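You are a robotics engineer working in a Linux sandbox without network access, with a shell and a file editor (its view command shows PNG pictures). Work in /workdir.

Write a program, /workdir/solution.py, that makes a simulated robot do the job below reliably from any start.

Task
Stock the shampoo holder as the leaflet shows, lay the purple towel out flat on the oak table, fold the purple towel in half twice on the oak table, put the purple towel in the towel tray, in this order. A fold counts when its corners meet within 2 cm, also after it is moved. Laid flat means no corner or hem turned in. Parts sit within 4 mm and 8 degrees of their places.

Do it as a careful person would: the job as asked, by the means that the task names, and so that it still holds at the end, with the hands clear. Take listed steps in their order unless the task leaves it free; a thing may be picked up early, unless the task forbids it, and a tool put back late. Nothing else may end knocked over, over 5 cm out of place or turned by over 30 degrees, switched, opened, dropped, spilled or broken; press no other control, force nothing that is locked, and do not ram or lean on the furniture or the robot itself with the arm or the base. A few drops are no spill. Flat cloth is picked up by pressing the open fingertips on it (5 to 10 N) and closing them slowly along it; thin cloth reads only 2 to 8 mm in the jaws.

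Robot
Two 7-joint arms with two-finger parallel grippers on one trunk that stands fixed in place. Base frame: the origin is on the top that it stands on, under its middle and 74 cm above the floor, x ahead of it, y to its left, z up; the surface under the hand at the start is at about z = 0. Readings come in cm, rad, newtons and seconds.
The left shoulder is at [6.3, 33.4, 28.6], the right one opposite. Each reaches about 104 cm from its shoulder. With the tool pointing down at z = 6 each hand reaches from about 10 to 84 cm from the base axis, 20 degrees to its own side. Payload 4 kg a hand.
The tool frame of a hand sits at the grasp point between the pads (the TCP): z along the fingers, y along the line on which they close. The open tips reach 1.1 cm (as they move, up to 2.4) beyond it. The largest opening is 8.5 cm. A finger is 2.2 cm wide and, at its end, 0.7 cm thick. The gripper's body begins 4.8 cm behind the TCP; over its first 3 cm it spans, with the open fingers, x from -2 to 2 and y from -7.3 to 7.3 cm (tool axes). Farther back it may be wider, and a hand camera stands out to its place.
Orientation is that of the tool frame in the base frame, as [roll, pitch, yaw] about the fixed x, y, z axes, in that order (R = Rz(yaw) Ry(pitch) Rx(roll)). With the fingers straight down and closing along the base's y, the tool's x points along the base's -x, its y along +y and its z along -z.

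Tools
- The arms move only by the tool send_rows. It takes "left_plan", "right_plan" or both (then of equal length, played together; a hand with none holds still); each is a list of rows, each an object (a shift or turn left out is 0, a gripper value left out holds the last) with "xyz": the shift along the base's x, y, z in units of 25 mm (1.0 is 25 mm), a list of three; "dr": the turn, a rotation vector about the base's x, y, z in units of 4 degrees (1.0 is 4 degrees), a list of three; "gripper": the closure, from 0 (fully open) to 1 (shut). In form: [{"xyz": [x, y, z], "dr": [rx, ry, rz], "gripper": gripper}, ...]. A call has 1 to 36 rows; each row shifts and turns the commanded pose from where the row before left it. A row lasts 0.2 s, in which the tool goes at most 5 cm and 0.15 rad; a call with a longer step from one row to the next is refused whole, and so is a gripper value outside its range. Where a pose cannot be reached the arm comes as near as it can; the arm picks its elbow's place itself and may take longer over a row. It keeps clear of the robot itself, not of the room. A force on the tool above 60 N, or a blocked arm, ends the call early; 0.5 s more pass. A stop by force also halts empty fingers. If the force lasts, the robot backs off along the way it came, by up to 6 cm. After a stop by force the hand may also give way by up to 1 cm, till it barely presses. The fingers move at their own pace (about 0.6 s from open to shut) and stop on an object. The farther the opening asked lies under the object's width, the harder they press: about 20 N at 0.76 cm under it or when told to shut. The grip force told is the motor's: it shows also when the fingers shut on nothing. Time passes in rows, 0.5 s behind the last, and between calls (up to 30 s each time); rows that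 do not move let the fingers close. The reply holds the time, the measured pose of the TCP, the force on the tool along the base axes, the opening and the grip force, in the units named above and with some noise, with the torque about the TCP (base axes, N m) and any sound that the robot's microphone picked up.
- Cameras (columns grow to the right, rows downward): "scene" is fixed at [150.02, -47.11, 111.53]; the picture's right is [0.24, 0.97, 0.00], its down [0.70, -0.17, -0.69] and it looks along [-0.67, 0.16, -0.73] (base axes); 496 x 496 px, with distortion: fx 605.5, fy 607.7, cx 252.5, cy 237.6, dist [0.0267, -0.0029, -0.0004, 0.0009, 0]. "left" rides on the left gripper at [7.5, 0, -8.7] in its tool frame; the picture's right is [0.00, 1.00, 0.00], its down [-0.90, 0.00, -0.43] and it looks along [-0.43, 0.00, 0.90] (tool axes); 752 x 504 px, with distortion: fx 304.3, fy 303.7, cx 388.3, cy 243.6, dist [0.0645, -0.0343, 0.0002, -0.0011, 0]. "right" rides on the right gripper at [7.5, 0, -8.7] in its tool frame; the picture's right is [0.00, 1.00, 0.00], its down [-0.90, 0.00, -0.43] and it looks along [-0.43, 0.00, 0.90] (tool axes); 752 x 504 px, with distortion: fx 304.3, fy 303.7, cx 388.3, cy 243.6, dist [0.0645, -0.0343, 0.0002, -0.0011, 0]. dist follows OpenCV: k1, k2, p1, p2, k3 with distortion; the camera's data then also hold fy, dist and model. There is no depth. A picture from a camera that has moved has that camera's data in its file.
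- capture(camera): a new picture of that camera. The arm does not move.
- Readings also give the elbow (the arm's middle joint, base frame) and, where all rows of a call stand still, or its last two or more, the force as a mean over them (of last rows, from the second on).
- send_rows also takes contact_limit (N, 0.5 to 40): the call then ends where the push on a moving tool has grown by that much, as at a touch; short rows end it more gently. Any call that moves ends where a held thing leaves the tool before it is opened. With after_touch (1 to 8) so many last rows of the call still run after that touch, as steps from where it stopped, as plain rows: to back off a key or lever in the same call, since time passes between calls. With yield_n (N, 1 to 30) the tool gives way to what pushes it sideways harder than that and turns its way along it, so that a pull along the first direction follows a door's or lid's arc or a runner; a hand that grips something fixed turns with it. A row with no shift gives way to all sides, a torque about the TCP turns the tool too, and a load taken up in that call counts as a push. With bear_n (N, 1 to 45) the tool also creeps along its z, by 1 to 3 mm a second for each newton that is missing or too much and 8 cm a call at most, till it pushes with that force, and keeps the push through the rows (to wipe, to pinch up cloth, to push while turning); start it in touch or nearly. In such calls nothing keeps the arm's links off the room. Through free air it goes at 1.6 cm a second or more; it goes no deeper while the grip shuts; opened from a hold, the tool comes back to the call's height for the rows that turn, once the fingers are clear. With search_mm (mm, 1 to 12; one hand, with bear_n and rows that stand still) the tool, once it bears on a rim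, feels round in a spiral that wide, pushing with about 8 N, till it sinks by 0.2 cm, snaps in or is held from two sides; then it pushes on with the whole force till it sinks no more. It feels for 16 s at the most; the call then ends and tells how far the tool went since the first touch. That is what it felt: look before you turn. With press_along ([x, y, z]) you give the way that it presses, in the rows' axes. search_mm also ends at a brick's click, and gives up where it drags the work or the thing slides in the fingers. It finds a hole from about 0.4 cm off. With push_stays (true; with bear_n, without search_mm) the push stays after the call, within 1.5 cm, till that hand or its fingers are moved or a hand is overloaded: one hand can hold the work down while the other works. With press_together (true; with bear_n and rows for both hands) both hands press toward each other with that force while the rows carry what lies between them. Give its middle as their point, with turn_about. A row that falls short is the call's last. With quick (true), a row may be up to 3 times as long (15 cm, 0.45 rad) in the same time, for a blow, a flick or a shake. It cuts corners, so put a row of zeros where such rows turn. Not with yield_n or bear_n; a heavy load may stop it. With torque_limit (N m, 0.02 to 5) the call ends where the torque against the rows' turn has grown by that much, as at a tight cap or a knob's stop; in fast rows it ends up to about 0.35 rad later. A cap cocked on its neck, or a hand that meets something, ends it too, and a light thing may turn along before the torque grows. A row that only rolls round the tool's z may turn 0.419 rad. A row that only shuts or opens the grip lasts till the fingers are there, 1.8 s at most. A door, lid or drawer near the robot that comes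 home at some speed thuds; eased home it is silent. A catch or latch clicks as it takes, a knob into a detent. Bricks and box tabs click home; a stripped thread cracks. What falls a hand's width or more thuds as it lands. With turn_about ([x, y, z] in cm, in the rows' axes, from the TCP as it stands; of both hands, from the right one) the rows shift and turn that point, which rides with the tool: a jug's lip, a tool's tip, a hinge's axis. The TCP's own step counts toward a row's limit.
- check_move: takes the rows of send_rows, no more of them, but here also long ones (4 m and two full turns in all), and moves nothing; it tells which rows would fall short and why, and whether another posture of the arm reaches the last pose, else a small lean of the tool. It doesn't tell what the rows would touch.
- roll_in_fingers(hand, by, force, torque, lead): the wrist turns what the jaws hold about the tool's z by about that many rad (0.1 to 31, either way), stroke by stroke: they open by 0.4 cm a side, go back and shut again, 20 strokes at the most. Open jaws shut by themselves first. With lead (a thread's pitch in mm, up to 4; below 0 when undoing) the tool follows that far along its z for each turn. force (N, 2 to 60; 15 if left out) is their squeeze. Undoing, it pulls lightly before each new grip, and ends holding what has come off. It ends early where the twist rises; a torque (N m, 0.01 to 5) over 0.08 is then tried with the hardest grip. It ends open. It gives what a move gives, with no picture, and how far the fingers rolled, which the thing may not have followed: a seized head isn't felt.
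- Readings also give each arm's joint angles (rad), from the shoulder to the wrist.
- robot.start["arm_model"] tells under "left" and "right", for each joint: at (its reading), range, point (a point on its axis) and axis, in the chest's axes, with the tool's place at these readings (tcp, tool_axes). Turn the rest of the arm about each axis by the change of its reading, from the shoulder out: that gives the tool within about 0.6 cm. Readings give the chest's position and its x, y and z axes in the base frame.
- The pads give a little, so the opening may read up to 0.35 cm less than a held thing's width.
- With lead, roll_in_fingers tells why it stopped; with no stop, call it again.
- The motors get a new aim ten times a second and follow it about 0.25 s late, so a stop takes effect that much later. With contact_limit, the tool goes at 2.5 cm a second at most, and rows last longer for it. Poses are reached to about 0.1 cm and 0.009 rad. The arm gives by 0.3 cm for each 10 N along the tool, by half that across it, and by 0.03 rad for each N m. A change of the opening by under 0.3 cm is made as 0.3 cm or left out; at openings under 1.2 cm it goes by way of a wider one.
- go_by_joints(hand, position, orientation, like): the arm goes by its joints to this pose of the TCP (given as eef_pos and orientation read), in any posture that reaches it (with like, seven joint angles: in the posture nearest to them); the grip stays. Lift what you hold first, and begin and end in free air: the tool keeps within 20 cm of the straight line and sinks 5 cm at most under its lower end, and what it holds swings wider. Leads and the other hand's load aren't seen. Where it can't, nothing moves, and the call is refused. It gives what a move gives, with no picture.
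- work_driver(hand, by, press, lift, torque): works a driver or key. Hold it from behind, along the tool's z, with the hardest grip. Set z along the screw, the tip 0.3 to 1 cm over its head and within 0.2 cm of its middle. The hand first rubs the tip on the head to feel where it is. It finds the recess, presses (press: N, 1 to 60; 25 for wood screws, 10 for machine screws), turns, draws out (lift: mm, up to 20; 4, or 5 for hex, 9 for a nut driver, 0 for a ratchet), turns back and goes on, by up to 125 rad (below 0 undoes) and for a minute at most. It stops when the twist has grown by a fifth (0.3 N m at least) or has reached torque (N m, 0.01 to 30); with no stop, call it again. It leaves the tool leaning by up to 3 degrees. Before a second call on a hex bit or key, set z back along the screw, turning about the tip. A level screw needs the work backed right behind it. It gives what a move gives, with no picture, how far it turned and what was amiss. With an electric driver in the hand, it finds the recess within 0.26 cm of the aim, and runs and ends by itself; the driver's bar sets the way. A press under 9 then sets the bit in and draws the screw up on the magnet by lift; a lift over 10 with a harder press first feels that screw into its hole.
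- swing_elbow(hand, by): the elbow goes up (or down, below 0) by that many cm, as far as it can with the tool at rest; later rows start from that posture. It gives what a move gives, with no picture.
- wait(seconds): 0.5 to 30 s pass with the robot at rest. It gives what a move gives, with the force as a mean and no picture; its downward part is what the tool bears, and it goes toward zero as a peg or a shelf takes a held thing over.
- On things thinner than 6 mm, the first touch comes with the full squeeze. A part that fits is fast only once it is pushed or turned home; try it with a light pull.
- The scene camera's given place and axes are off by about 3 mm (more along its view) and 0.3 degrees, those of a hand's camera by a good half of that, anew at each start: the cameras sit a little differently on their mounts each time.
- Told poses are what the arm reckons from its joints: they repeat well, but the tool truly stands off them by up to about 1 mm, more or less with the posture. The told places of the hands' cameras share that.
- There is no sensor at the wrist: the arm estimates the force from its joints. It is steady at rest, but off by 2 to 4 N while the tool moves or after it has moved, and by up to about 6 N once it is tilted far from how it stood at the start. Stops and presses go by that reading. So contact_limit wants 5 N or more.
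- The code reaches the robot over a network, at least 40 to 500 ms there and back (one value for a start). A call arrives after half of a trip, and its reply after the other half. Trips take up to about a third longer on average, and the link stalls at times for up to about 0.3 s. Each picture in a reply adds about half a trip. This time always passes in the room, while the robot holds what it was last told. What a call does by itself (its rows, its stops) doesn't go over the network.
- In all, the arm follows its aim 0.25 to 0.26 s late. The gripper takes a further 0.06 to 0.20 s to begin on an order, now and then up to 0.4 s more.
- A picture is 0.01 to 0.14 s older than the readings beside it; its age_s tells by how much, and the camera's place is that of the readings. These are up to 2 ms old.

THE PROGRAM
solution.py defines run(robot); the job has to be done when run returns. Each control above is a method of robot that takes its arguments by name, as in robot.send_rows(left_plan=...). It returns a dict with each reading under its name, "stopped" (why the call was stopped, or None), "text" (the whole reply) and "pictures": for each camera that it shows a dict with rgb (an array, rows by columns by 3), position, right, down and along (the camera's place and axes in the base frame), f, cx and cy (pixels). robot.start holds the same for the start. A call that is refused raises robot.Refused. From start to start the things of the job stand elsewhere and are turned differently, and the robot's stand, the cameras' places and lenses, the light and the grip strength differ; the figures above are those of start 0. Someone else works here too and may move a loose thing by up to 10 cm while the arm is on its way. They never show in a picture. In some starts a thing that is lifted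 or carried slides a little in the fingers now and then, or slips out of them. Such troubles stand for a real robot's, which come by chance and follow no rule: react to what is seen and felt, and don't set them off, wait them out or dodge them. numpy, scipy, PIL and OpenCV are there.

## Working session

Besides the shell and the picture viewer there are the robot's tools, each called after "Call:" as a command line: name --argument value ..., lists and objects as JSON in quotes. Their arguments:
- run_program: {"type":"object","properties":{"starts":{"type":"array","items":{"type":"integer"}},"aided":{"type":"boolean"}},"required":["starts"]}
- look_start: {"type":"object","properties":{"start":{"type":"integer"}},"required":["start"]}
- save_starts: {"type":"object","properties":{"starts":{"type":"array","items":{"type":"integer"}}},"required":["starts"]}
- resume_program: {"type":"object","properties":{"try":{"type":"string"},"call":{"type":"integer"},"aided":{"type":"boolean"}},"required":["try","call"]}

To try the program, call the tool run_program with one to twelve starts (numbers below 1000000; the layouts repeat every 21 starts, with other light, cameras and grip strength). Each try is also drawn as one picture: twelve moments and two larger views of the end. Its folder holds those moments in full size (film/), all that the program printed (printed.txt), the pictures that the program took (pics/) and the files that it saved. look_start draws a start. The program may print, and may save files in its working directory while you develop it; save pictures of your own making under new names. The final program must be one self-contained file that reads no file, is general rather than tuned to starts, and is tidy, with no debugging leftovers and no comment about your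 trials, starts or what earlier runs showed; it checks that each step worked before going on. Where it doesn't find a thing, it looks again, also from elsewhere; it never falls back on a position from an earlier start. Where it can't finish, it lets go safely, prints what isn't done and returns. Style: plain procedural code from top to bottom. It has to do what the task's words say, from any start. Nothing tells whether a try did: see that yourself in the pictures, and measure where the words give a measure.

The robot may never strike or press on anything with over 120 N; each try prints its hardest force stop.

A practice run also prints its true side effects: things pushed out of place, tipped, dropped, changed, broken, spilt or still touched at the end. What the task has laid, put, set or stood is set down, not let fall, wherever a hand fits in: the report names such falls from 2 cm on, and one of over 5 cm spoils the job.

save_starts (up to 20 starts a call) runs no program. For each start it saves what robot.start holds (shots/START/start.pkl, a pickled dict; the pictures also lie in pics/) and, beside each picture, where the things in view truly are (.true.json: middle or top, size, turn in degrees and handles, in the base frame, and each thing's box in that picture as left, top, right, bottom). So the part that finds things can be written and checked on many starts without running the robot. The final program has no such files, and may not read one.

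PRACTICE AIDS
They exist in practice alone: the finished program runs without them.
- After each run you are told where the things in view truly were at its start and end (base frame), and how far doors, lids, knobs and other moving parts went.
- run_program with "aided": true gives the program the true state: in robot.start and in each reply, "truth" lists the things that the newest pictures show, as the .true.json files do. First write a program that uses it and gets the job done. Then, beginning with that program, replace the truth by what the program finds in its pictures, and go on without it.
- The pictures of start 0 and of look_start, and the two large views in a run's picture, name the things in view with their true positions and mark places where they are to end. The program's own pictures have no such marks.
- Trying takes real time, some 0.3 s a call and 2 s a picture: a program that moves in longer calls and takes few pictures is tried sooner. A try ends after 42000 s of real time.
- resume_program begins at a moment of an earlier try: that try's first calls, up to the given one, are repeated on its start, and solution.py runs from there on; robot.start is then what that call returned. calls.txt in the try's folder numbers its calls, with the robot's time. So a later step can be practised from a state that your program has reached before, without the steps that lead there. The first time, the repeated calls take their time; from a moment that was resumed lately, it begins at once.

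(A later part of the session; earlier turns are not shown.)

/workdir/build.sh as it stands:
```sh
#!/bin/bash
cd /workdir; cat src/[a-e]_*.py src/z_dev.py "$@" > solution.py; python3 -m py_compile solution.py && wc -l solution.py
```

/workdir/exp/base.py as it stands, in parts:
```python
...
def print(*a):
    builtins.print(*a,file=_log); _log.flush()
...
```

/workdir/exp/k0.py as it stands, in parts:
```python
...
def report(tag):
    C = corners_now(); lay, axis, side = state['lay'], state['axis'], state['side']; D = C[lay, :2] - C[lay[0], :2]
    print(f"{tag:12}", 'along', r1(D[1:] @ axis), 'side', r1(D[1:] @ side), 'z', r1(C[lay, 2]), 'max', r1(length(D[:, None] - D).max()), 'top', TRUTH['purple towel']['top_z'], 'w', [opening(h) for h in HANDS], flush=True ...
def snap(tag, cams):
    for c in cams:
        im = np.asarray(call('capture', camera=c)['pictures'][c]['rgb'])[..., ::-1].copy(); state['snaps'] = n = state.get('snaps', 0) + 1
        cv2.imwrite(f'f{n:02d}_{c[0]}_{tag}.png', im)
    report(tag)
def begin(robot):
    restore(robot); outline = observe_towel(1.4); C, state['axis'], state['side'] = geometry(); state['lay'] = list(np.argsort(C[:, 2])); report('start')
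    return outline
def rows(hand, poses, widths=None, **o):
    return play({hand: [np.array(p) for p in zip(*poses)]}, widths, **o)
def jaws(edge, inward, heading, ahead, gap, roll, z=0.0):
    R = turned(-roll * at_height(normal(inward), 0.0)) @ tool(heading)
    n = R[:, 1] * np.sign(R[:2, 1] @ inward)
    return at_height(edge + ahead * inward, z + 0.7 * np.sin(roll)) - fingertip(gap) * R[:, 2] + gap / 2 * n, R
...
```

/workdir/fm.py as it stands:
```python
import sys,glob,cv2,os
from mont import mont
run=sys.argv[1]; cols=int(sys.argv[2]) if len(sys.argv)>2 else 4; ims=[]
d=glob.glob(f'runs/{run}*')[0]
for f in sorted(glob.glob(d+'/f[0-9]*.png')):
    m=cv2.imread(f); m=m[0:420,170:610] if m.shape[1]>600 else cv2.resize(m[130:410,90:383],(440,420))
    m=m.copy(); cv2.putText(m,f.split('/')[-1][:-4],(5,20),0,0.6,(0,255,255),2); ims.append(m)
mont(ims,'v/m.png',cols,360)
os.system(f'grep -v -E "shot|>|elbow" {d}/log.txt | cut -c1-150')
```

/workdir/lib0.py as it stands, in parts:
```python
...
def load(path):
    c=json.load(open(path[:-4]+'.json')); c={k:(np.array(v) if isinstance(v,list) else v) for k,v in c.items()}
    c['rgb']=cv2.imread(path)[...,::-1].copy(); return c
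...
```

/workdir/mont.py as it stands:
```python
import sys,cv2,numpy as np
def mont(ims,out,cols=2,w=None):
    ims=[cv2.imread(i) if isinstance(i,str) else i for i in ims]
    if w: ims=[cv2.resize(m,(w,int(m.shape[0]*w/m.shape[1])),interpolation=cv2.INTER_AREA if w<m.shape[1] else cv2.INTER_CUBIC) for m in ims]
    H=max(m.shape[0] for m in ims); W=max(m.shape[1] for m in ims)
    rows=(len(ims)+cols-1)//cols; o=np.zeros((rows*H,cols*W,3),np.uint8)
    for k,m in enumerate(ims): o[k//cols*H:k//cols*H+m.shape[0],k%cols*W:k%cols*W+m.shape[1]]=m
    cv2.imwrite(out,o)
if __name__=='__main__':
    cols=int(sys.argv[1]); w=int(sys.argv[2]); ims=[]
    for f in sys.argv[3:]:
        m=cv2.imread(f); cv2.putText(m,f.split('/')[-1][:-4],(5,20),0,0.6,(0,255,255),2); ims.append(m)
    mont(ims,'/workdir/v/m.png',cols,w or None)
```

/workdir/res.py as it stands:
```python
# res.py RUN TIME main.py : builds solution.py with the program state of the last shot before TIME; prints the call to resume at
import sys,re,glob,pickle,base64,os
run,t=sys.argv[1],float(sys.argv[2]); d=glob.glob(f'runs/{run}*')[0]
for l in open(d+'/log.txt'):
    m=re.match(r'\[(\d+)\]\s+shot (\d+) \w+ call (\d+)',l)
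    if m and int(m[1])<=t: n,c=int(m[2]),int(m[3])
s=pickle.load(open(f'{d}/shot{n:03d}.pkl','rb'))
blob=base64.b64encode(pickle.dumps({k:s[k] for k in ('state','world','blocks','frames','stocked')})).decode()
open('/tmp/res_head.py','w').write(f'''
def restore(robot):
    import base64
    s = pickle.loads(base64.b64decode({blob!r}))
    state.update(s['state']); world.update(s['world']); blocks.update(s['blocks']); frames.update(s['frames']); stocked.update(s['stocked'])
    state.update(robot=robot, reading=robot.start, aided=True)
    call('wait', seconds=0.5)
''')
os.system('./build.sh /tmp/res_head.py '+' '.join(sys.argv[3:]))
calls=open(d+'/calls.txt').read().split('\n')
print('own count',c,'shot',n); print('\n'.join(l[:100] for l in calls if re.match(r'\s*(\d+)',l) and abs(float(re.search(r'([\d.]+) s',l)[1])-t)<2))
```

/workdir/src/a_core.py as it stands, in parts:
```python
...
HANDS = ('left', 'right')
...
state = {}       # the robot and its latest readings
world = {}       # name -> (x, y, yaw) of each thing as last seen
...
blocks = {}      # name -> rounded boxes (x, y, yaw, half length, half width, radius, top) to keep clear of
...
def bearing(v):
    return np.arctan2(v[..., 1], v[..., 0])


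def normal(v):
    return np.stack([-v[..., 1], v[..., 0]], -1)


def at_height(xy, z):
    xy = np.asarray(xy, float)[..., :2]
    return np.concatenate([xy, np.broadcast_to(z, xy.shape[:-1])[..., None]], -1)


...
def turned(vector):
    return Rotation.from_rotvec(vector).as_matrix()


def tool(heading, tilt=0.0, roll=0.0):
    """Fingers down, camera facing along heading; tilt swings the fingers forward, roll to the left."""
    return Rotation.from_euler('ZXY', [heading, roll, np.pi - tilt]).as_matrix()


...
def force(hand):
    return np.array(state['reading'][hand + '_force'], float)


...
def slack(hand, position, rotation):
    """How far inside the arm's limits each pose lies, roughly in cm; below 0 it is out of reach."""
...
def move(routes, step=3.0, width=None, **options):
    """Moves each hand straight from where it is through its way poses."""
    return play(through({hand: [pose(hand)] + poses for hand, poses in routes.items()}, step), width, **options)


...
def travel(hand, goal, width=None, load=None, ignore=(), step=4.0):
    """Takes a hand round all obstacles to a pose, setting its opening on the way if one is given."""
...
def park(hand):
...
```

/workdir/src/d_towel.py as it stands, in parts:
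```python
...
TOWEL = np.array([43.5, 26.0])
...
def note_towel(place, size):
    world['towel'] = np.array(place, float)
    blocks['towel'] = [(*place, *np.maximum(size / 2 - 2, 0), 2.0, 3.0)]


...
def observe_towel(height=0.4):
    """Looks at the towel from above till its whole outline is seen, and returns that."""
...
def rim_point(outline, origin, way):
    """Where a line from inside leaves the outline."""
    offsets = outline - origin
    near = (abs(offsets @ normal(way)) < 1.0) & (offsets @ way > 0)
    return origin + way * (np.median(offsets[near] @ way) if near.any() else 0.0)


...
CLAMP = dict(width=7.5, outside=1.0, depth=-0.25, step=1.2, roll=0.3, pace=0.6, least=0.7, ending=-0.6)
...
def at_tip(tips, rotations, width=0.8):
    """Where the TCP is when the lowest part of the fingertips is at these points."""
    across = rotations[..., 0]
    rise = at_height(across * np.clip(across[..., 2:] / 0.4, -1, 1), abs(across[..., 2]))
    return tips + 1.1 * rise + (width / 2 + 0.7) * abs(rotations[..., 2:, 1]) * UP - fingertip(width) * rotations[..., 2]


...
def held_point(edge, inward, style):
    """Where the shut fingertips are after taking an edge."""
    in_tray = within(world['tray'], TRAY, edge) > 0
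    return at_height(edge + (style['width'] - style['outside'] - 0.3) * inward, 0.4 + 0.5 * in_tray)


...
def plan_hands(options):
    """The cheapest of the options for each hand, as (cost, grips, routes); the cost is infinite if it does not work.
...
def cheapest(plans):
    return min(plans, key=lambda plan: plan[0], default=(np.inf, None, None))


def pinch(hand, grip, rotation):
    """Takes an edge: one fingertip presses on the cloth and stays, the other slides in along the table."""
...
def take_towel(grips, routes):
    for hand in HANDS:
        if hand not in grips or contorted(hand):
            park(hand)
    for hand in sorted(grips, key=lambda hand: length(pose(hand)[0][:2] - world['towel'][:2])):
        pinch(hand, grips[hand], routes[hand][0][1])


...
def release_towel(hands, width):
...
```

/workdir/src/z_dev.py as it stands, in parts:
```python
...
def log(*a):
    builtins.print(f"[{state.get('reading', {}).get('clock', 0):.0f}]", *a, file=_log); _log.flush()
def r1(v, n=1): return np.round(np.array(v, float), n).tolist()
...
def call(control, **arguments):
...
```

```bash
cd /workdir && python3 fm.py 041 5
```

```text
[294] towel [37.36, 29.33, 1.46] [22.3, 13.45] area 0.252 1 T [[42.2, 17.4, 0.8], [42.8, 17.8, 0.3], [42.4, 18.8, 2.1], [42.3, 17.4, 1.5]] open 0.27 t
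start        along [0.5, 0.5, -0.9] side [-0.6, -0.5, -0.5] z [0.3, 0.8, 1.5, 2.1] max 1.4 top 3.4 w [8.51, 5.52]
[302] [0.2, 1.2, 6.5]
pressed      along [0.4, 0.4, -1.1] side [-0.6, -0.4, -0.3] z [0.3, 0.8, 1.3, 1.7] max 1.5 top 3.2 w [7.52, 5.52]
[306] [-3.1, -1.2, 8.1]
shut         along [0.5, 0.3, -1.1] side [-0.6, -0.1, -0.2] z [0.3, 0.7, 1.2, 1.1] max 1.6 top 4.4 w [2.21, 5.52]
up           along [0.3, 0.2, -1.2] side [0.7, 1.4, 1.4] z [10.5, 12.8, 13.2, 13.5] max 1.8 top 17.7 w [2.12, 5.52]
[310] [41.7, 31.2, 10.9] [41.8, 27.8, 17.0]
over         along [-0.2, -0.4, -1.8] side [0.7, 1.1, 1.2] z [11.6, 14.1, 15.0, 15.0] max 2.2 top 19.3 w [1.56, 5.52]
[317] [71.4, 45.5, 11.6] [68.8, 45.4, 18.4]
half         along [-0.2, -0.4, -1.9] side [0.8, 1.2, 1.3] z [3.6, 6.1, 7.0, 7.1] max 2.3 top 11.4 w [1.56, 5.52]
low          along [0.3, 0.1, -1.4] side [1.3, 1.8, 1.9] z [0.7, 2.7, 3.6, 3.7] max 2.4 top 8.0 w [1.56, 5.52]
lower        along [0.5, 0.3, -0.9] side [-0.1, -0.4, -0.5] z [0.7, 1.6, 2.2, 2.1] max 1.5 top 6.1 w [1.52, 5.52]
[327] [-0.8, -3.3, 11.9]
down         along [0.5, 0.3, -0.8] side [0.0, -0.3, -0.5] z [0.7, 1.6, 2.0, 1.7] max 1.4 top 5.6 w [1.52, 5.52]
[331] [-1.2, -7.3, 10.9]
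open         along [0.5, 0.2, -1.0] side [0.2, 0.0, 0.2] z [0.7, 1.4, 2.0, 1.4] max 1.5 top 5.0 w [8.56, 5.52]
free         along [0.6, 0.6, -0.5] side [0.3, 0.5, 0.5] z [0.7, 1.9, 2.5, 2.8] max 1.1 top 5.5 w [8.51, 5.52]
[340] towel [66.47, 43.58, 3.13] [19.79, 14.49] area 0.21 1 T [[57.6, 38.9, 1.9], [58.2, 39.2, 0.7], [58.7, 38.7, 2.8], [57.6, 38.7, 2.5]] open 0.21 t
end          along [0.6, 0.6, -0.5] side [0.3, 0.5, 0.5] z [0.7, 1.9, 2.5, 2.8] max 1.1 top 5.5 w [8.51, 5.52]
end          along [0.6, 0.6, -0.5] side [0.3, 0.5, 0.5] z [0.7, 1.9, 2.5, 2.8] max 1.1 top 5.5 w [8.51, 5.52]
```

View /workdir/v/m.png

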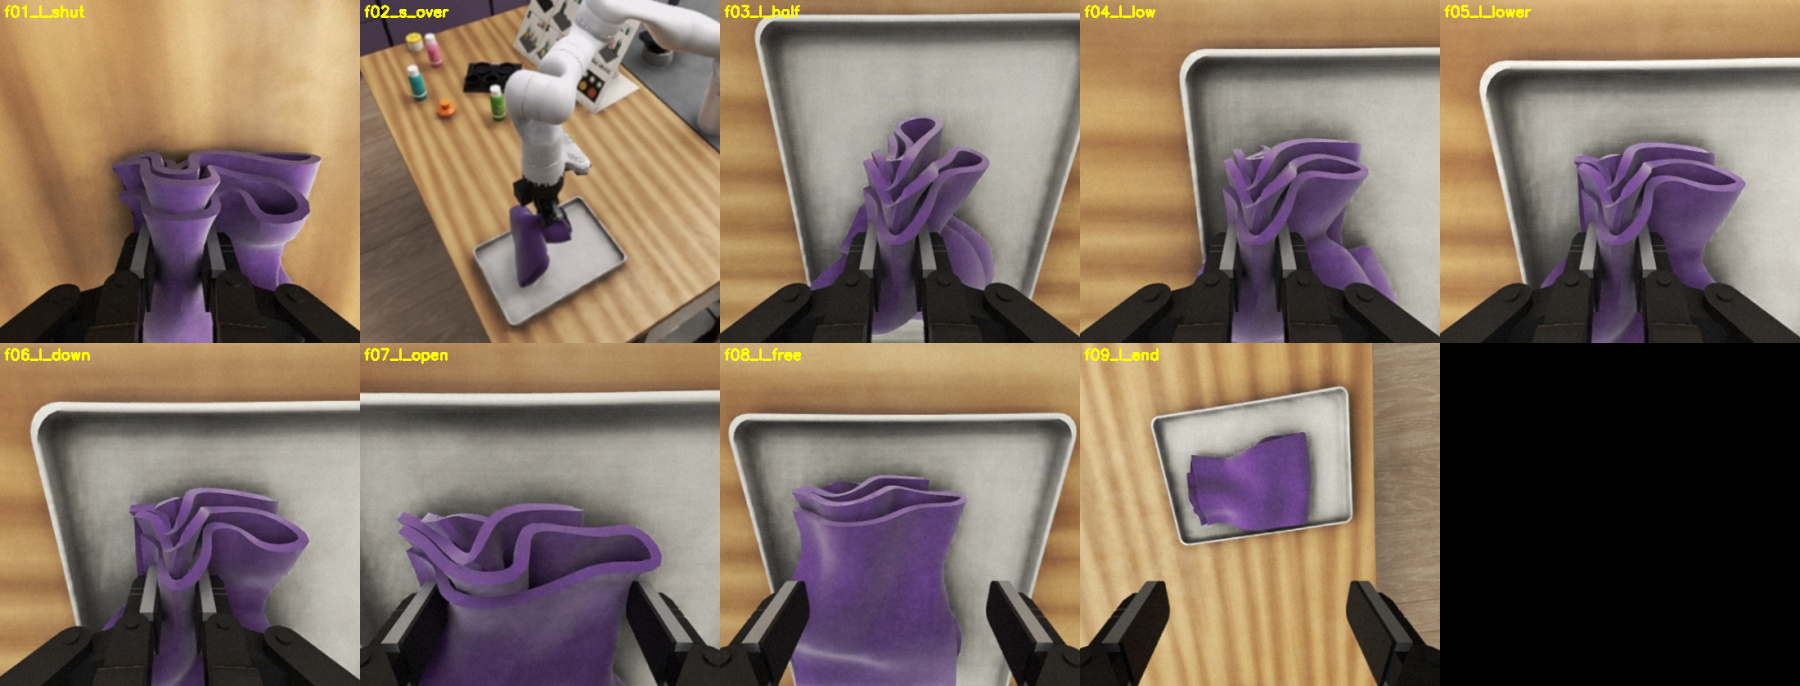

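```bash
cd /workdir && cat > exp/k10.py <<'EOF'
BACK, MARGIN, Z = 3.0, 1.5, 1.2
def run(robot):
    try:
        outline = begin(robot); axis, side = state['axis'], state['side']; c = world['towel'][:2].copy(); A, B = 'right', 'left'
        end = rim_point(outline, c, axis); flank = rim_point(outline, end - BACK * axis, side); R0 = tool(bearing(axis), 0.0)
        def ruck(g, z, s=0.0):
            g = max(g, 1.8); return at_tip(at_height(flank - (MARGIN + g / 2) * side - s * axis, z), R0, g), R0
        edge = rim_point(outline, flank - 2.0 * side, axis); inward = -axis; heading = bearing(-side); w = 8.5
        J = lambda a, g, z=0.0, r=1.0: jaws(edge, inward, heading, a, g, r, z)
        park(A); travel(B, ruck(8.5, 8.0), 8.5); move({B: [ruck(8.5, 2.8)]}, 1.5); f0 = force(B)
        move({B: [ruck(8.5, Z)]}, 0.4); log(r1(force(B) - f0)); travel(A, J(-9, w, 0.8), w)
        def close(a, b, z=Z):
            gaps = np.linspace(a, b, int(abs(a - b) / 0.5) + 2)[1:]; rows(B, [ruck(g, z) for g in gaps], gaps); log(r1(force(B) - f0))
        close(8.5, 6.5); snap('6.5', [A]); close(6.5, 5.3); snap('5.3', [A]); close(5.3, 4.0); snap('4', [A]); close(4.0, 0); snap('0', [A])
        move({B: [ruck(0, 4.0)]}, 0.6); snap('lift', [A]); move({B: [ruck(0, Z + 0.3)]}, 0.6); snap('down', [A])
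        close(2.0, 4.0, Z + 0.3); snap('re4', [A]); close(4.0, 5.5, Z + 0.6); snap('re5.5', [A])
        move({B: [ruck(5.5, 9.0)]}, 1.0); snap('free', [A]); call('wait', seconds=8); snap('later', [A])
    except Exception: log(traceback.format_exc())
EOF
python3 res.py 029_start13 291 exp/k0.py exp/k10.py >/dev/null; sed -i 's/m=m\[0:420,170:610\] if/m=m[40:320,240:533] if len(sys.argv)>3 else m[0:420,170:610] if/' fm.py
```

```text
(no output)
```

Call:
resume_program --try "029_start13" --call 136 --aided true

```text
start 13: the program ran to its end; ended at 335 s after 41 calls; force stops 0; side effects: none; picture: runs/042_start13/film.png
truly, at the start (base frame, cm): shampoo holder middle [51.8, -18.1, 1.5], turned -31.0 degrees; small shampoo bottle middle [74.7, -21.3, 5.8], turned 55.0 degrees; small rinse bottle middle [65.0, -33.8, 5.8], turned 133.0 degrees; scalp tonic bottle middle [58.0, -1.1, 5.8], turned -32.0 degrees; small mask tub middle [67.5, -46.5, 2.1], turned -95.0 degrees; scalp brush middle [70.4, -10.6, 2.4], turned 153.0 degrees; purple towel middle [61.2, 14.9, 2.1], its own corners [[64.0, 16.3, 0.3], [70.8, 10.0, 1.8], [69.2, 9.5, 4.8], [44.6, 10.6, 0.7]], 30% lying open; oak table top [49.8, 9.0, 0.0], turned 90.0 degrees; towel tray top [68.0, 45.5, 0.5], turned 90.0 degrees; shampoo holder leaflet middle [26.7, -9.9, 13.3], turned 97.0 degrees
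truly, at the end (base frame, cm): shampoo holder middle [51.8, -18.1, 1.5], turned -31.0 degrees; small shampoo bottle middle [74.7, -21.3, 5.8], turned 55.0 degrees; small rinse bottle middle [65.0, -33.8, 5.8], turned 133.0 degrees; scalp tonic bottle middle [58.0, -1.1, 5.8], turned -32.0 degrees; small mask tub middle [67.5, -46.5, 2.1], turned -95.0 degrees; scalp brush middle [70.4, -10.6, 2.4], turned 153.0 degrees; purple towel middle [38.9, 27.7, 1.4], its own corners [[43.2, 16.9, 0.9], [44.1, 17.3, 0.4], [43.4, 18.1, 2.0], [43.5, 16.8, 1.4]], 25% lying open; oak table top [49.8, 9.0, 0.0], turned 90.0 degrees; towel tray top [68.0, 45.5, 0.5], turned 90.0 degrees; shampoo holder leaflet middle [26.7, -9.9, 13.3], turned 97.0 degrees; towel tray middle [68.0, 45.5, 1.1], turned 90.0 degrees
```

```bash
cd /workdir && python3 fm.py 042 5 z
```

```text
[294] towel [37.36, 29.33, 1.46] [22.3, 13.45] area 0.252 1 T [[42.2, 17.4, 0.8], [42.8, 17.8, 0.3], [42.4, 18.8, 2.1], [42.3, 17.4, 1.5]] open 0.27 t
start        along [0.5, 0.5, -0.9] side [-0.6, -0.5, -0.5] z [0.3, 0.8, 1.5, 2.1] max 1.4 top 3.4 w [8.51, 5.52]
[300] [-2.0, 1.5, 6.0]
[310] [-3.7, -0.3, 8.1]
6.5          along [0.5, 0.6, -0.8] side [-0.7, -0.6, -0.6] z [0.2, 0.5, 0.9, 1.0] max 1.4 top 3.8 w [6.37, 8.51]
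[311] [-3.5, 1.2, 8.2]
5.3          along [0.5, 0.6, -0.8] side [-0.6, -0.6, -0.5] z [0.2, 0.5, 0.9, 0.9] max 1.4 top 4.1 w [5.45, 8.51]
[313] [-2.8, 1.2, 8.0]
4            along [0.5, 0.5, -0.9] side [-0.7, -0.6, -0.5] z [0.2, 0.5, 0.9, 0.9] max 1.5 top 4.4 w [3.75, 8.51]
[315] [-2.9, 2.1, 12.5]
0            along [0.5, 0.7, -0.8] side [-0.8, -0.6, -0.7] z [0.2, 0.5, 0.9, 0.9] max 1.5 top 4.9 w [2.12, 8.51]
lift         along [0.5, 0.6, -0.8] side [-0.2, 0.2, -0.1] z [0.3, 1.8, 2.3, 2.9] max 1.4 top 7.2 w [2.0, 8.51]
down         along [0.6, 0.5, -0.8] side [-0.4, -0.0, -0.6] z [0.2, 0.5, 0.9, 1.3] max 1.5 top 5.5 w [2.0, 8.51]
[321] [3.6, -0.5, 4.0]
re4          along [0.6, 0.6, -0.7] side [-0.6, -0.4, -0.7] z [0.3, 0.6, 1.1, 1.1] max 1.3 top 4.8 w [4.0, 8.51]
[323] [3.4, 0.7, 1.7]
re5.5        along [0.6, 0.7, -0.7] side [-0.7, -0.5, -0.8] z [0.3, 0.7, 1.3, 1.3] max 1.4 top 4.5 w [5.57, 8.51]
free         along [0.5, 0.6, -0.7] side [-0.8, -0.5, -0.8] z [0.4, 0.9, 1.4, 2.0] max 1.3 top 4.2 w [5.57, 8.51]
later        along [0.5, 0.6, -0.7] side [-0.8, -0.5, -0.8] z [0.4, 0.9, 1.4, 2.0] max 1.3 top 4.2 w [5.57, 8.51]
```

View /workdir/v/m.png

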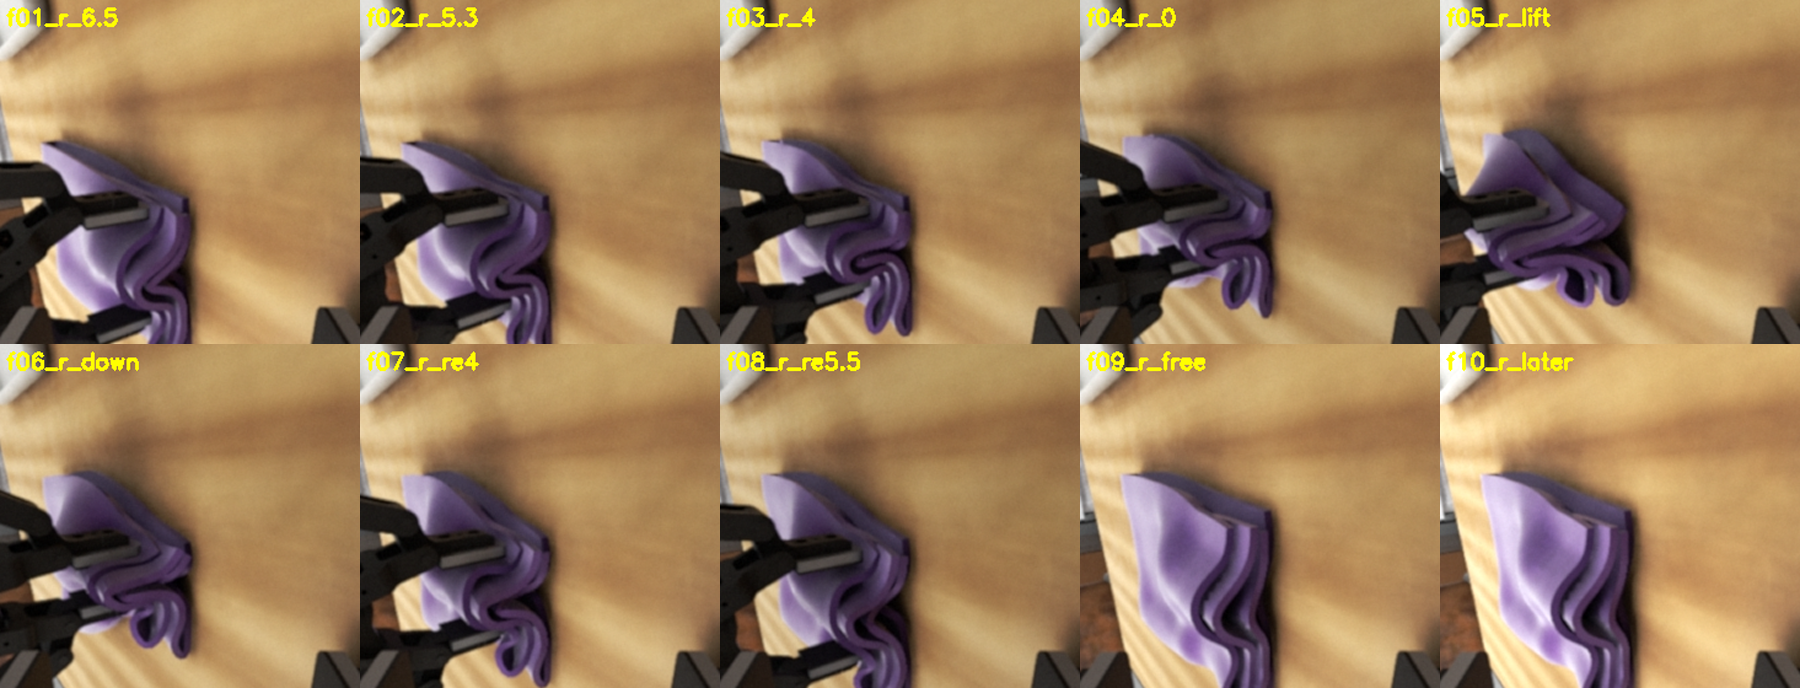

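```bash
cd /workdir && cat > exp/k11.py <<'EOF'
BACK = 10.0
def run(robot):
    try:
        outline = begin(robot); axis, side = state['axis'], state['side']; c = world['towel'][:2].copy(); A, B = 'right', 'left'
        end = rim_point(outline, c, axis); flank = rim_point(outline, end - BACK * axis, side); back = rim_point(outline, end - BACK * axis, -side)
        style = dict(CLAMP, width=6.5, outside=0.7, least=0.3)
        edge = rim_point(outline, flank - 3.0 * side, axis); inward = -axis; heading = bearing(-side); w = 8.5
        J = lambda a, g, z=0.0, r=1.0, v=0.0: jaws(edge - v * side, inward, heading, a, g, r, z)
        R0 = tool(bearing(axis), 0.15)
        park(A); pinch(B, (back, side, bearing(axis), style), R0); report('shut')
        start = held_point(back, side, style)
        def held(v, z, roll):
            R = turned(-roll * at_height(normal(side), 0.0)) @ R0
            return at_tip(at_height(start[:2] + v * side, z), R), R
        travel(A, J(-8, w, 0.8), w); snap('shut', [A])
        move({B: [held(0.3, 3.0, 0.3)]}, 0.7); snap('z3', [A])
        move({B: [held(0.8, 5.0, 0.3)]}, 0.7); snap('z5', [A])
        move({B: [held(0.8, 5.0, 0.7)]}, 0.7); snap('z5r', [A])
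        move({B: [held(1.5, 7.0, 0.7)]}, 0.7); snap('z7r', [A])
        move({B: [held(2.0, 9.0, 0.7)]}, 0.7); snap('z9r', [A])
        move({B: [held(2.0, 9.0, 0.0)]}, 0.7); snap('z9', [A])
        move({B: [held(0.8, 5.0, 0.0), held(0.0, 1.8, -0.3)]}, 0.7); snap('down', [A])
        release_towel([B], 6.5); snap('free', [A])
    except Exception: log(traceback.format_exc())
EOF
python3 res.py 029_start13 291 exp/k0.py exp/k11.py >/dev/null; sed -i 's/m\[40:320,240:533\]/m[60:380,200:535]/' fm.py
```

```text
(no output)
```

Call:
resume_program --try "029_start13" --call 136 --aided true

```text
start 13: the program ran to its end; ended at 307 s after 11 calls; force stops 0; side effects: none; picture: runs/043_start13/film.png
truly, at the start (base frame, cm): shampoo holder middle [51.8, -18.1, 1.5], turned -31.0 degrees; small shampoo bottle middle [74.7, -21.3, 5.8], turned 55.0 degrees; small rinse bottle middle [65.0, -33.8, 5.8], turned 133.0 degrees; scalp tonic bottle middle [58.0, -1.1, 5.8], turned -32.0 degrees; small mask tub middle [67.5, -46.5, 2.1], turned -95.0 degrees; scalp brush middle [70.4, -10.6, 2.4], turned 153.0 degrees; purple towel middle [61.2, 14.9, 2.1], its own corners [[64.0, 16.3, 0.3], [70.8, 10.0, 1.8], [69.2, 9.5, 4.8], [44.6, 10.6, 0.7]], 30% lying open; oak table top [49.8, 9.0, 0.0], turned 90.0 degrees; towel tray top [68.0, 45.5, 0.5], turned 90.0 degrees; shampoo holder leaflet middle [26.7, -9.9, 13.3], turned 97.0 degrees
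truly, at the end (base frame, cm): shampoo holder middle [51.8, -18.1, 1.5], turned -31.0 degrees; small shampoo bottle middle [74.7, -21.3, 5.8], turned 55.0 degrees; small rinse bottle middle [65.0, -33.8, 5.8], turned 133.0 degrees; scalp tonic bottle middle [58.0, -1.1, 5.8], turned -32.0 degrees; small mask tub middle [67.5, -46.5, 2.1], turned -95.0 degrees; scalp brush middle [70.4, -10.6, 2.4], turned 153.0 degrees; purple towel middle [37.2, 28.7, 1.2], its own corners [[42.2, 17.4, 0.8], [42.8, 17.8, 0.3], [42.4, 18.8, 2.1], [42.3, 17.4, 1.5]], 27% lying open; oak table top [49.8, 9.0, 0.0], turned 90.0 degrees; towel tray top [68.0, 45.5, 0.5], turned 90.0 degrees; towel tray middle [68.0, 45.5, 1.1], turned 90.0 degrees; shampoo holder leaflet middle [26.7, -9.9, 13.3], turned 97.0 degrees
```

```bash
cd /workdir && python3 fm.py 043 5 z
```

```text
Traceback (most recent call last):
  File "/workdir/fm.py", line 8, in <module>
    mont(ims,'v/m.png',cols,360)
    ~~~~^^^^^^^^^^^^^^^^^^^^^^^^
  File "/workdir/mont.py", line 5, in mont
    H=max(m.shape[0] for m in ims); W=max(m.shape[1] for m in ims)
ValueError: max() iterable argument is empty
```

View /workdir/v/m.png

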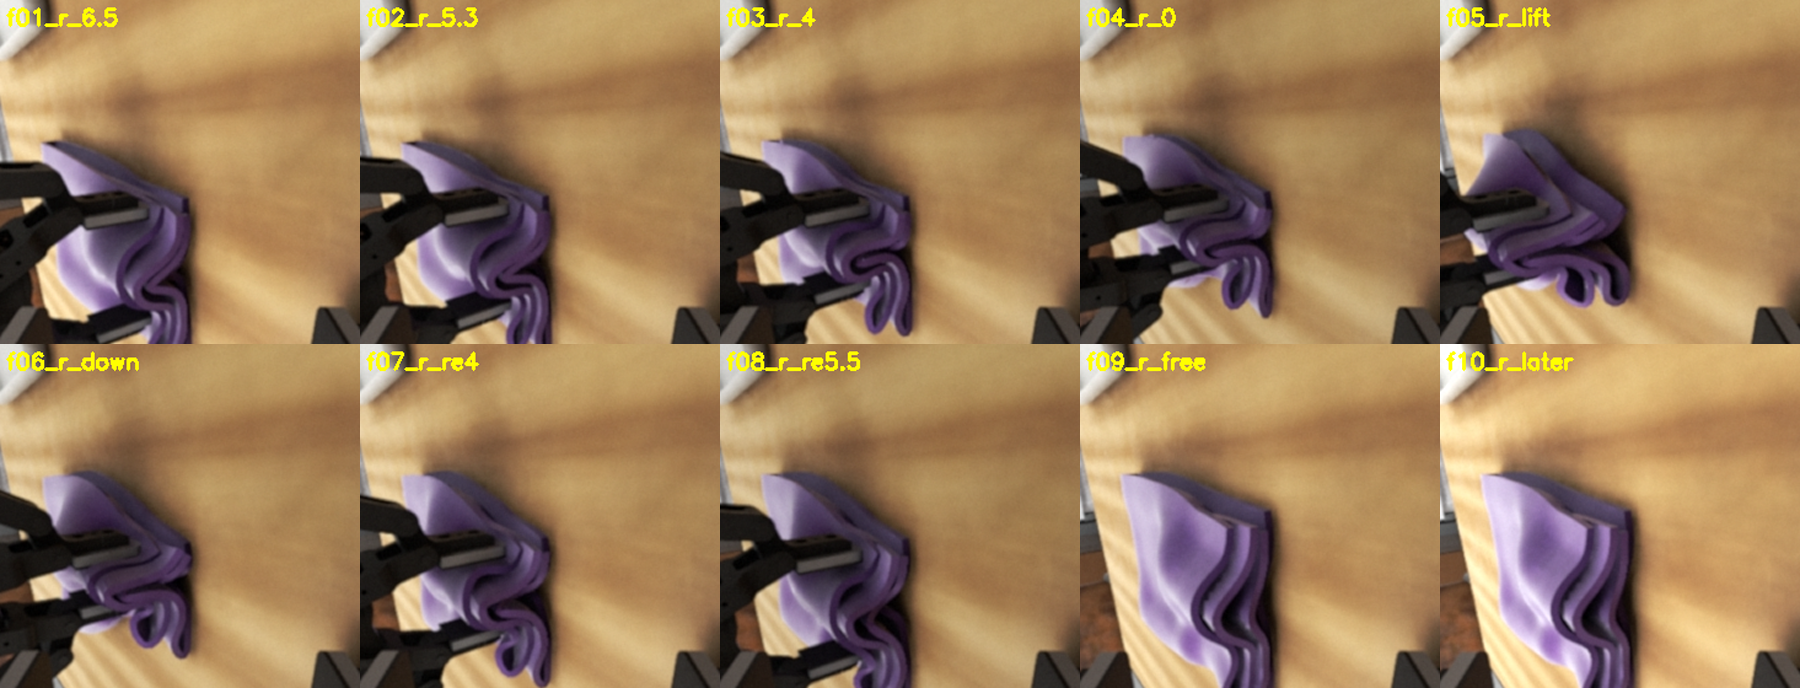

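```bash
cd /workdir && cut -c1-220 runs/043*/log.txt | tail -14; cat > t_k9.py <<'EOF'
import pickle,glob,re,numpy as np
src=''.join(open(f'src/{n}').read() for n in ('a_core.py','b_see.py','c_stock.py','d_towel.py'))
exec(src); exec(open('exp/k0.py').read())
s=pickle.load(open('runs/029_start13/shot029.pkl','rb')); state.update(s['state']); world.update(s['world']); blocks.update(s['blocks']); state['reading']=s['reading']
axis=np.array([-0.11,-0.99]); side=np.array([0.99,-0.11]); c=np.array([37.36,29.33]); back=c+1*axis-6.7*side
for g in (1,-1):
  for t in (-0.3,0,0.15,0.3,0.5):
    out=[]
    for roll,z,v in ((0.16,7,2.5),(0.16,0,2.5),(0.3,0,5.5),(0.3,5,6),(0.7,5,6),(0.7,9,7),(0,9,7),(-0.3,2,5.5)):
        R=turned(-roll*at_height(normal(side),0.))@tool(bearing(g*axis),g*t); q=at_tip(at_height(back+v*side,z),R),R
        out.append(round(float(slack('left',*q)),1))
    print(g,t,out)
EOF
python3 t_k9.py
```

```text
start        along [0.5, 0.5, -0.9] side [-0.6, -0.5, -0.5] z [0.3, 0.8, 1.5, 2.1] max 1.4 top 3.4 w [8.51, 5.52]
[297]    shot 31 left call 144
[297] pinch left [30.9, 29.1] [0.99, -0.11] tilt -0.15 shift -0.4 1.0
[306]    > 146 left hand out of reach, approached as far as the arm can: row 7 (row 7: joint 4, 7 at its end (1 is at the shoulder); short by 0.6 cm and 0.0 rad)
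[307]    > 147 left hand out of reach, approached as far as the arm can: row 1 (row 1: joint 4, 7 at its end (1 is at the shoulder); short by 1.6 cm and 0.0 rad)
[307]    shut False -0.25 6.51 [1.3, 1.8, 1.5]
[307] Traceback (most recent call last):
  File "solution.py", line 1751, in run
    park(A); pinch(B, (back, side, bearing(axis), style), R0); report('shut')
             ~~~~~^^^^^^^^^^^^^^^^^^^^^^^^^^^^^^^^^^^^^^^^^^^
  File "solution.py", line 1315, in pinch
    raise Trouble('the towel is not in the fingers')
<run_path>.Trouble: the towel is not in the fingers

1 -0.3 [0.6, -1.2, -2.5, -1.1, -11.2, -9.6, 9.8, 15.4]
1 0 [-2.5, -4.4, -5.1, -6.0, -16.1, -13.5, 8.7, 14.5]
1 0.15 [-0.9, -3.2, -4.8, -3.0, -15.4, -13.0, 8.8, 14.6]
1 0.3 [-0.2, -2.1, -3.5, -2.0, -12.8, -11.0, 9.2, 14.9]
1 0.5 [1.7, 0.6, -0.3, 0.6, -7.8, -6.7, 10.2, 15.6]
-1 -0.3 [0.6, -1.2, -2.5, -1.1, -11.2, -9.6, 9.8, 15.4]
-1 0 [-2.5, -4.4, -5.1, -6.0, -16.1, -13.5, 8.7, 14.5]
-1 0.15 [-0.9, -3.2, -4.8, -3.0, -15.4, -13.0, 8.8, 14.6]
-1 0.3 [-0.2, -2.1, -3.5, -2.0, -12.8, -11.0, 9.2, 14.9]
-1 0.5 [-3.2, 0.6, -0.3, 0.1, -7.8, -6.7, 7.2, 12.5]
```

```bash
cd /workdir && cat > exp/k12.py <<'EOF'
BACK, MARGIN, Z, W0 = 8.5, 3.0, 0.9, 8.3
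def run(robot):
    try:
        outline = begin(robot); axis, side = state['axis'], state['side']; c = world['towel'][:2].copy(); A, B = 'right', 'left'
        end = rim_point(outline, c, axis); flank = rim_point(outline, end - BACK * axis, side)
        def ruck(g, z, t=0.12, v=0.0):
            g = max(g, 1.8); R = tool(bearing(axis), t); return at_tip(at_height(flank - (MARGIN + v + g / 2) * side, z), R, g), R
        edge = rim_point(outline, flank - 2.0 * side, axis); inward = -axis; heading = bearing(-side); w = 8.5
        J = lambda a, g, z=0.0, r=1.0: jaws(edge, inward, heading, a, g, r, z)
        park(A); travel(B, ruck(W0, 8.0), W0); move({B: [ruck(W0, 2.8)]}, 1.5); f0 = force(B)
        move({B: [ruck(W0, Z)]}, 0.4); log(r1(force(B) - f0))
        gaps = np.r_[np.arange(W0 - 0.5, 0, -0.5), 0, 0]; rows(B, [ruck(g, Z) for g in gaps], gaps)
        travel(A, J(-9, w, 0.8), w); snap('shut', [A])
        move({B: [ruck(0, 3.5, v=0.5)]}, 0.7); snap('3.5', [A])
        move({B: [ruck(0, 5.5, v=1.0)]}, 0.7); snap('5.5', [A])
        move({B: [ruck(0, 7.5, v=1.0)]}, 0.7); snap('7.5', [A, 'scene'])
        move({B: [ruck(0, 7.5, 0.5, v=1.0)]}, 0.7); snap('7.5t', [A, 'scene'])
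        move({B: [ruck(0, 10, 0.5, v=1.0)]}, 0.7); snap('10t', [A])
        move({B: [ruck(0, 5, 0.5, v=1.0)]}, 0.7); snap('5t', [A])
        move({B: [ruck(0, 3, 0.5, v=1.0)]}, 0.7); snap('3t', [A])
    except Exception: log(traceback.format_exc())
EOF
python3 res.py 029_start13 291 exp/k0.py exp/k12.py >/dev/null
```

```text
(no output)
```

Call:
resume_program --try "029_start13" --call 136 --aided true

```text
start 13: the program ran to its end; ended at 326 s after 37 calls; force stops 0; side effects: basin towel is still touched; picture: runs/044_start13/film.png
truly, at the start (base frame, cm): shampoo holder middle [51.8, -18.1, 1.5], turned -31.0 degrees; small shampoo bottle middle [74.7, -21.3, 5.8], turned 55.0 degrees; small rinse bottle middle [65.0, -33.8, 5.8], turned 133.0 degrees; scalp tonic bottle middle [58.0, -1.1, 5.8], turned -32.0 degrees; small mask tub middle [67.5, -46.5, 2.1], turned -95.0 degrees; scalp brush middle [70.4, -10.6, 2.4], turned 153.0 degrees; purple towel middle [61.2, 14.9, 2.1], its own corners [[64.0, 16.3, 0.3], [70.8, 10.0, 1.8], [69.2, 9.5, 4.8], [44.6, 10.6, 0.7]], 30% lying open; oak table top [49.8, 9.0, 0.0], turned 90.0 degrees; towel tray top [68.0, 45.5, 0.5], turned 90.0 degrees; shampoo holder leaflet middle [26.7, -9.9, 13.3], turned 97.0 degrees
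truly, at the end (base frame, cm): shampoo holder middle [51.8, -18.1, 1.5], turned -31.0 degrees; small shampoo bottle middle [74.7, -21.3, 5.8], turned 55.0 degrees; small rinse bottle middle [65.0, -33.8, 5.8], turned 133.0 degrees; scalp tonic bottle middle [58.0, -1.1, 5.8], turned -32.0 degrees; small mask tub middle [67.5, -46.5, 2.1], turned -95.0 degrees; scalp brush middle [70.4, -10.6, 2.4], turned 153.0 degrees; purple towel middle [39.0, 27.1, 3.2], its own corners [[40.4, 16.9, 3.8], [39.5, 16.9, 1.4], [41.6, 18.6, 4.4], [41.2, 17.0, 4.3]], 17% lying open; oak table top [49.8, 9.0, 0.0], turned 90.0 degrees; towel tray top [68.0, 45.5, 0.5], turned 90.0 degrees; shampoo holder leaflet middle [26.7, -9.9, 13.3], turned 97.0 degrees; towel tray middle [68.0, 45.5, 1.1], turned 90.0 degrees
```

```bash
cd /workdir && sed -i 's/if len(sys.argv)>3 else/if len(sys.argv)>3 and m.shape[1]>600 else/' fm.py && python3 fm.py 044 5 z
```

```text
[294] towel [37.36, 29.33, 1.46] [22.3, 13.45] area 0.252 1 T [[42.2, 17.4, 0.8], [42.8, 17.8, 0.3], [42.4, 18.8, 2.1], [42.3, 17.4, 1.5]] open 0.27 t
start        along [0.5, 0.5, -0.9] side [-0.6, -0.5, -0.5] z [0.3, 0.8, 1.5, 2.1] max 1.4 top 3.4 w [8.51, 5.52]
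[301] [0.9, -1.9, 8.0]
shut         along [0.5, 0.4, -1.5] side [-0.6, -0.1, 0.6] z [0.3, 0.8, 1.3, 1.9] max 2.3 top 5.6 w [2.0, 8.51]
3.5          along [0.6, 0.4, -1.0] side [-0.6, 0.0, 0.2] z [0.3, 0.7, 1.0, 1.5] max 1.8 top 7.0 w [1.89, 8.51]
5.5          along [0.6, 0.7, -0.8] side [0.8, 1.3, 1.5] z [0.7, 2.7, 3.2, 3.8] max 1.7 top 9.5 w [1.89, 8.51]
7.5          along [0.5, 0.7, -0.8] side [0.6, 1.1, 1.3] z [2.7, 4.7, 5.2, 5.9] max 1.5 top 11.5 w [1.89, 8.51]
7.5t         along [-0.2, -0.3, -2.1] side [0.6, 1.3, 1.9] z [6.0, 8.2, 8.7, 8.9] max 2.8 top 13.7 w [1.89, 8.51]
10t          along [-0.3, -0.4, -2.1] side [0.6, 1.3, 1.9] z [8.6, 10.7, 11.2, 11.4] max 2.8 top 16.2 w [1.84, 8.51]
5t           along [-0.2, -0.4, -2.0] side [0.5, 1.2, 1.6] z [3.6, 5.8, 6.3, 6.4] max 2.5 top 11.3 w [1.84, 8.51]
3t           along [-0.1, -0.3, -1.9] side [0.9, 1.7, 1.9] z [1.4, 3.8, 4.3, 4.4] max 2.7 top 9.3 w [1.84, 8.51]
```

View /workdir/v/m.png

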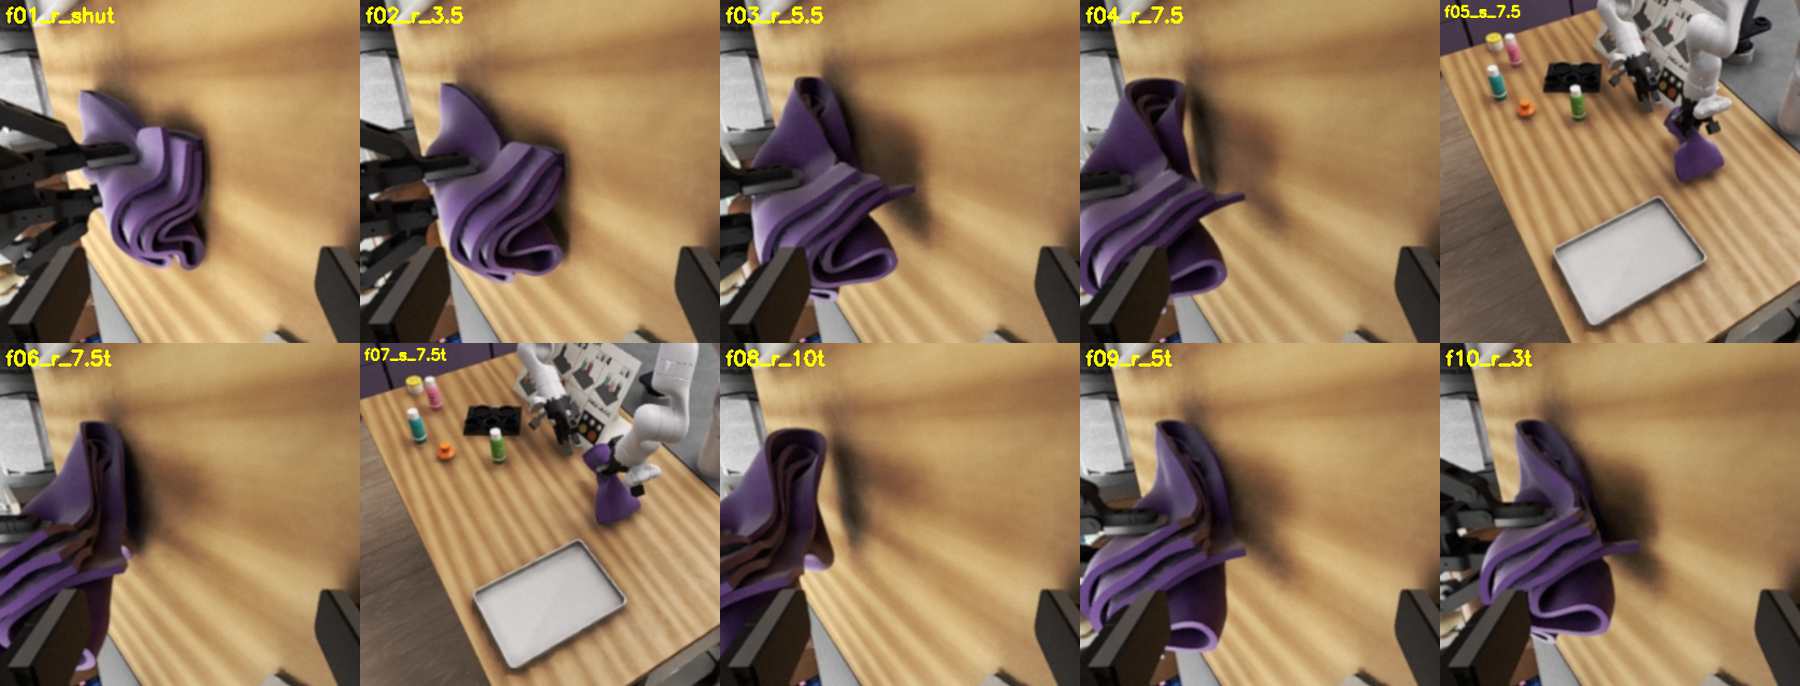

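```bash
cd /workdir && cat > exp/k13.py <<'EOF'
BACK = 8.0
def run(robot):
    try:
        outline = begin(robot); axis, side = state['axis'], state['side']; c = world['towel'][:2].copy()
        end = rim_point(outline, c, axis); back = rim_point(outline, end - BACK * axis, -side)
        style = dict(CLAMP, width=7.0, outside=0.7, step=0.9, roll=0.2, least=0.3, ending=-0.4)
        start = held_point(back, side, style)[:2]; to = start + np.array([9.0, 6.0])
        tips = [at_height(start + s * side, z) for s, z in ((0.5, 4.0), (3.5, 9.0), (5, 14))] + [at_height(to + s * side, z) for s, z in ((9, 14), (8, 10), (2.5, 4.5), (0, 1.8))]
        plan = cheapest(plan_hands({h: [((back, side, bearing(side) + f, style), tips, [bearing(side) + f] * len(tips), 0.0) for f in (np.pi / 2, -np.pi / 2)]}) for h in HANDS)
        h = list(plan[1])[0]; R = plan[2][h]; log(h, r1(plan[0]), [r1(p[1][:2, 2] @ np.array([axis, side]).T, 2) for p in R])
        take_towel(*plan[1:]); snap('shut', [h])
        move({h: R[1:3]}, 1.5); snap('lift', [h]); move({h: R[3:5]}, 2.0); snap('up', [h, 'scene'])
        move({h: R[5:6]}, 1.0); report('touch'); move({h: R[6:7]}, 1.0); snap('low', [h]); move({h: R[7:8]}, 1.0); snap('down', [h])
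        release_towel([h], 7.0); snap('free', [h]); note_towel(world['towel'] + (9, 6, 0), TOWEL / 2); observe_towel(1.4); snap('end', [h, 'scene'])
    except Exception: log(traceback.format_exc())
EOF
python3 res.py 029_start13 291 exp/k0.py exp/k13.py >/dev/null
```

```text
(no output)
```

Call:
resume_program --try "029_start13" --call 136 --aided true

```text
start 13: the program ran to its end; ended at 326 s after 38 calls; force stops 0; side effects: none; picture: runs/045_start13/film.png
truly, at the start (base frame, cm): shampoo holder middle [51.8, -18.1, 1.5], turned -31.0 degrees; small shampoo bottle middle [74.7, -21.3, 5.8], turned 55.0 degrees; small rinse bottle middle [65.0, -33.8, 5.8], turned 133.0 degrees; scalp tonic bottle middle [58.0, -1.1, 5.8], turned -32.0 degrees; small mask tub middle [67.5, -46.5, 2.1], turned -95.0 degrees; scalp brush middle [70.4, -10.6, 2.4], turned 153.0 degrees; purple towel middle [61.2, 14.9, 2.1], its own corners [[64.0, 16.3, 0.3], [70.8, 10.0, 1.8], [69.2, 9.5, 4.8], [44.6, 10.6, 0.7]], 30% lying open; oak table top [49.8, 9.0, 0.0], turned 90.0 degrees; towel tray top [68.0, 45.5, 0.5], turned 90.0 degrees; shampoo holder leaflet middle [26.7, -9.9, 13.3], turned 97.0 degrees
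truly, at the end (base frame, cm): shampoo holder middle [51.8, -18.1, 1.5], turned -31.0 degrees; small shampoo bottle middle [74.7, -21.3, 5.8], turned 55.0 degrees; small rinse bottle middle [65.0, -33.8, 5.8], turned 133.0 degrees; scalp tonic bottle middle [58.0, -1.1, 5.8], turned -32.0 degrees; small mask tub middle [67.5, -46.5, 2.1], turned -95.0 degrees; scalp brush middle [70.4, -10.6, 2.4], turned 153.0 degrees; purple towel middle [48.5, 31.7, 2.0], its own corners [[48.6, 20.4, 0.8], [48.9, 22.1, 0.3], [50.3, 21.5, 1.7], [49.3, 20.7, 1.2]], 22% lying open; oak table top [49.8, 9.0, 0.0], turned 90.0 degrees; towel tray top [68.0, 45.5, 0.5], turned 90.0 degrees; towel tray middle [68.0, 45.5, 1.1], turned 90.0 degrees
```

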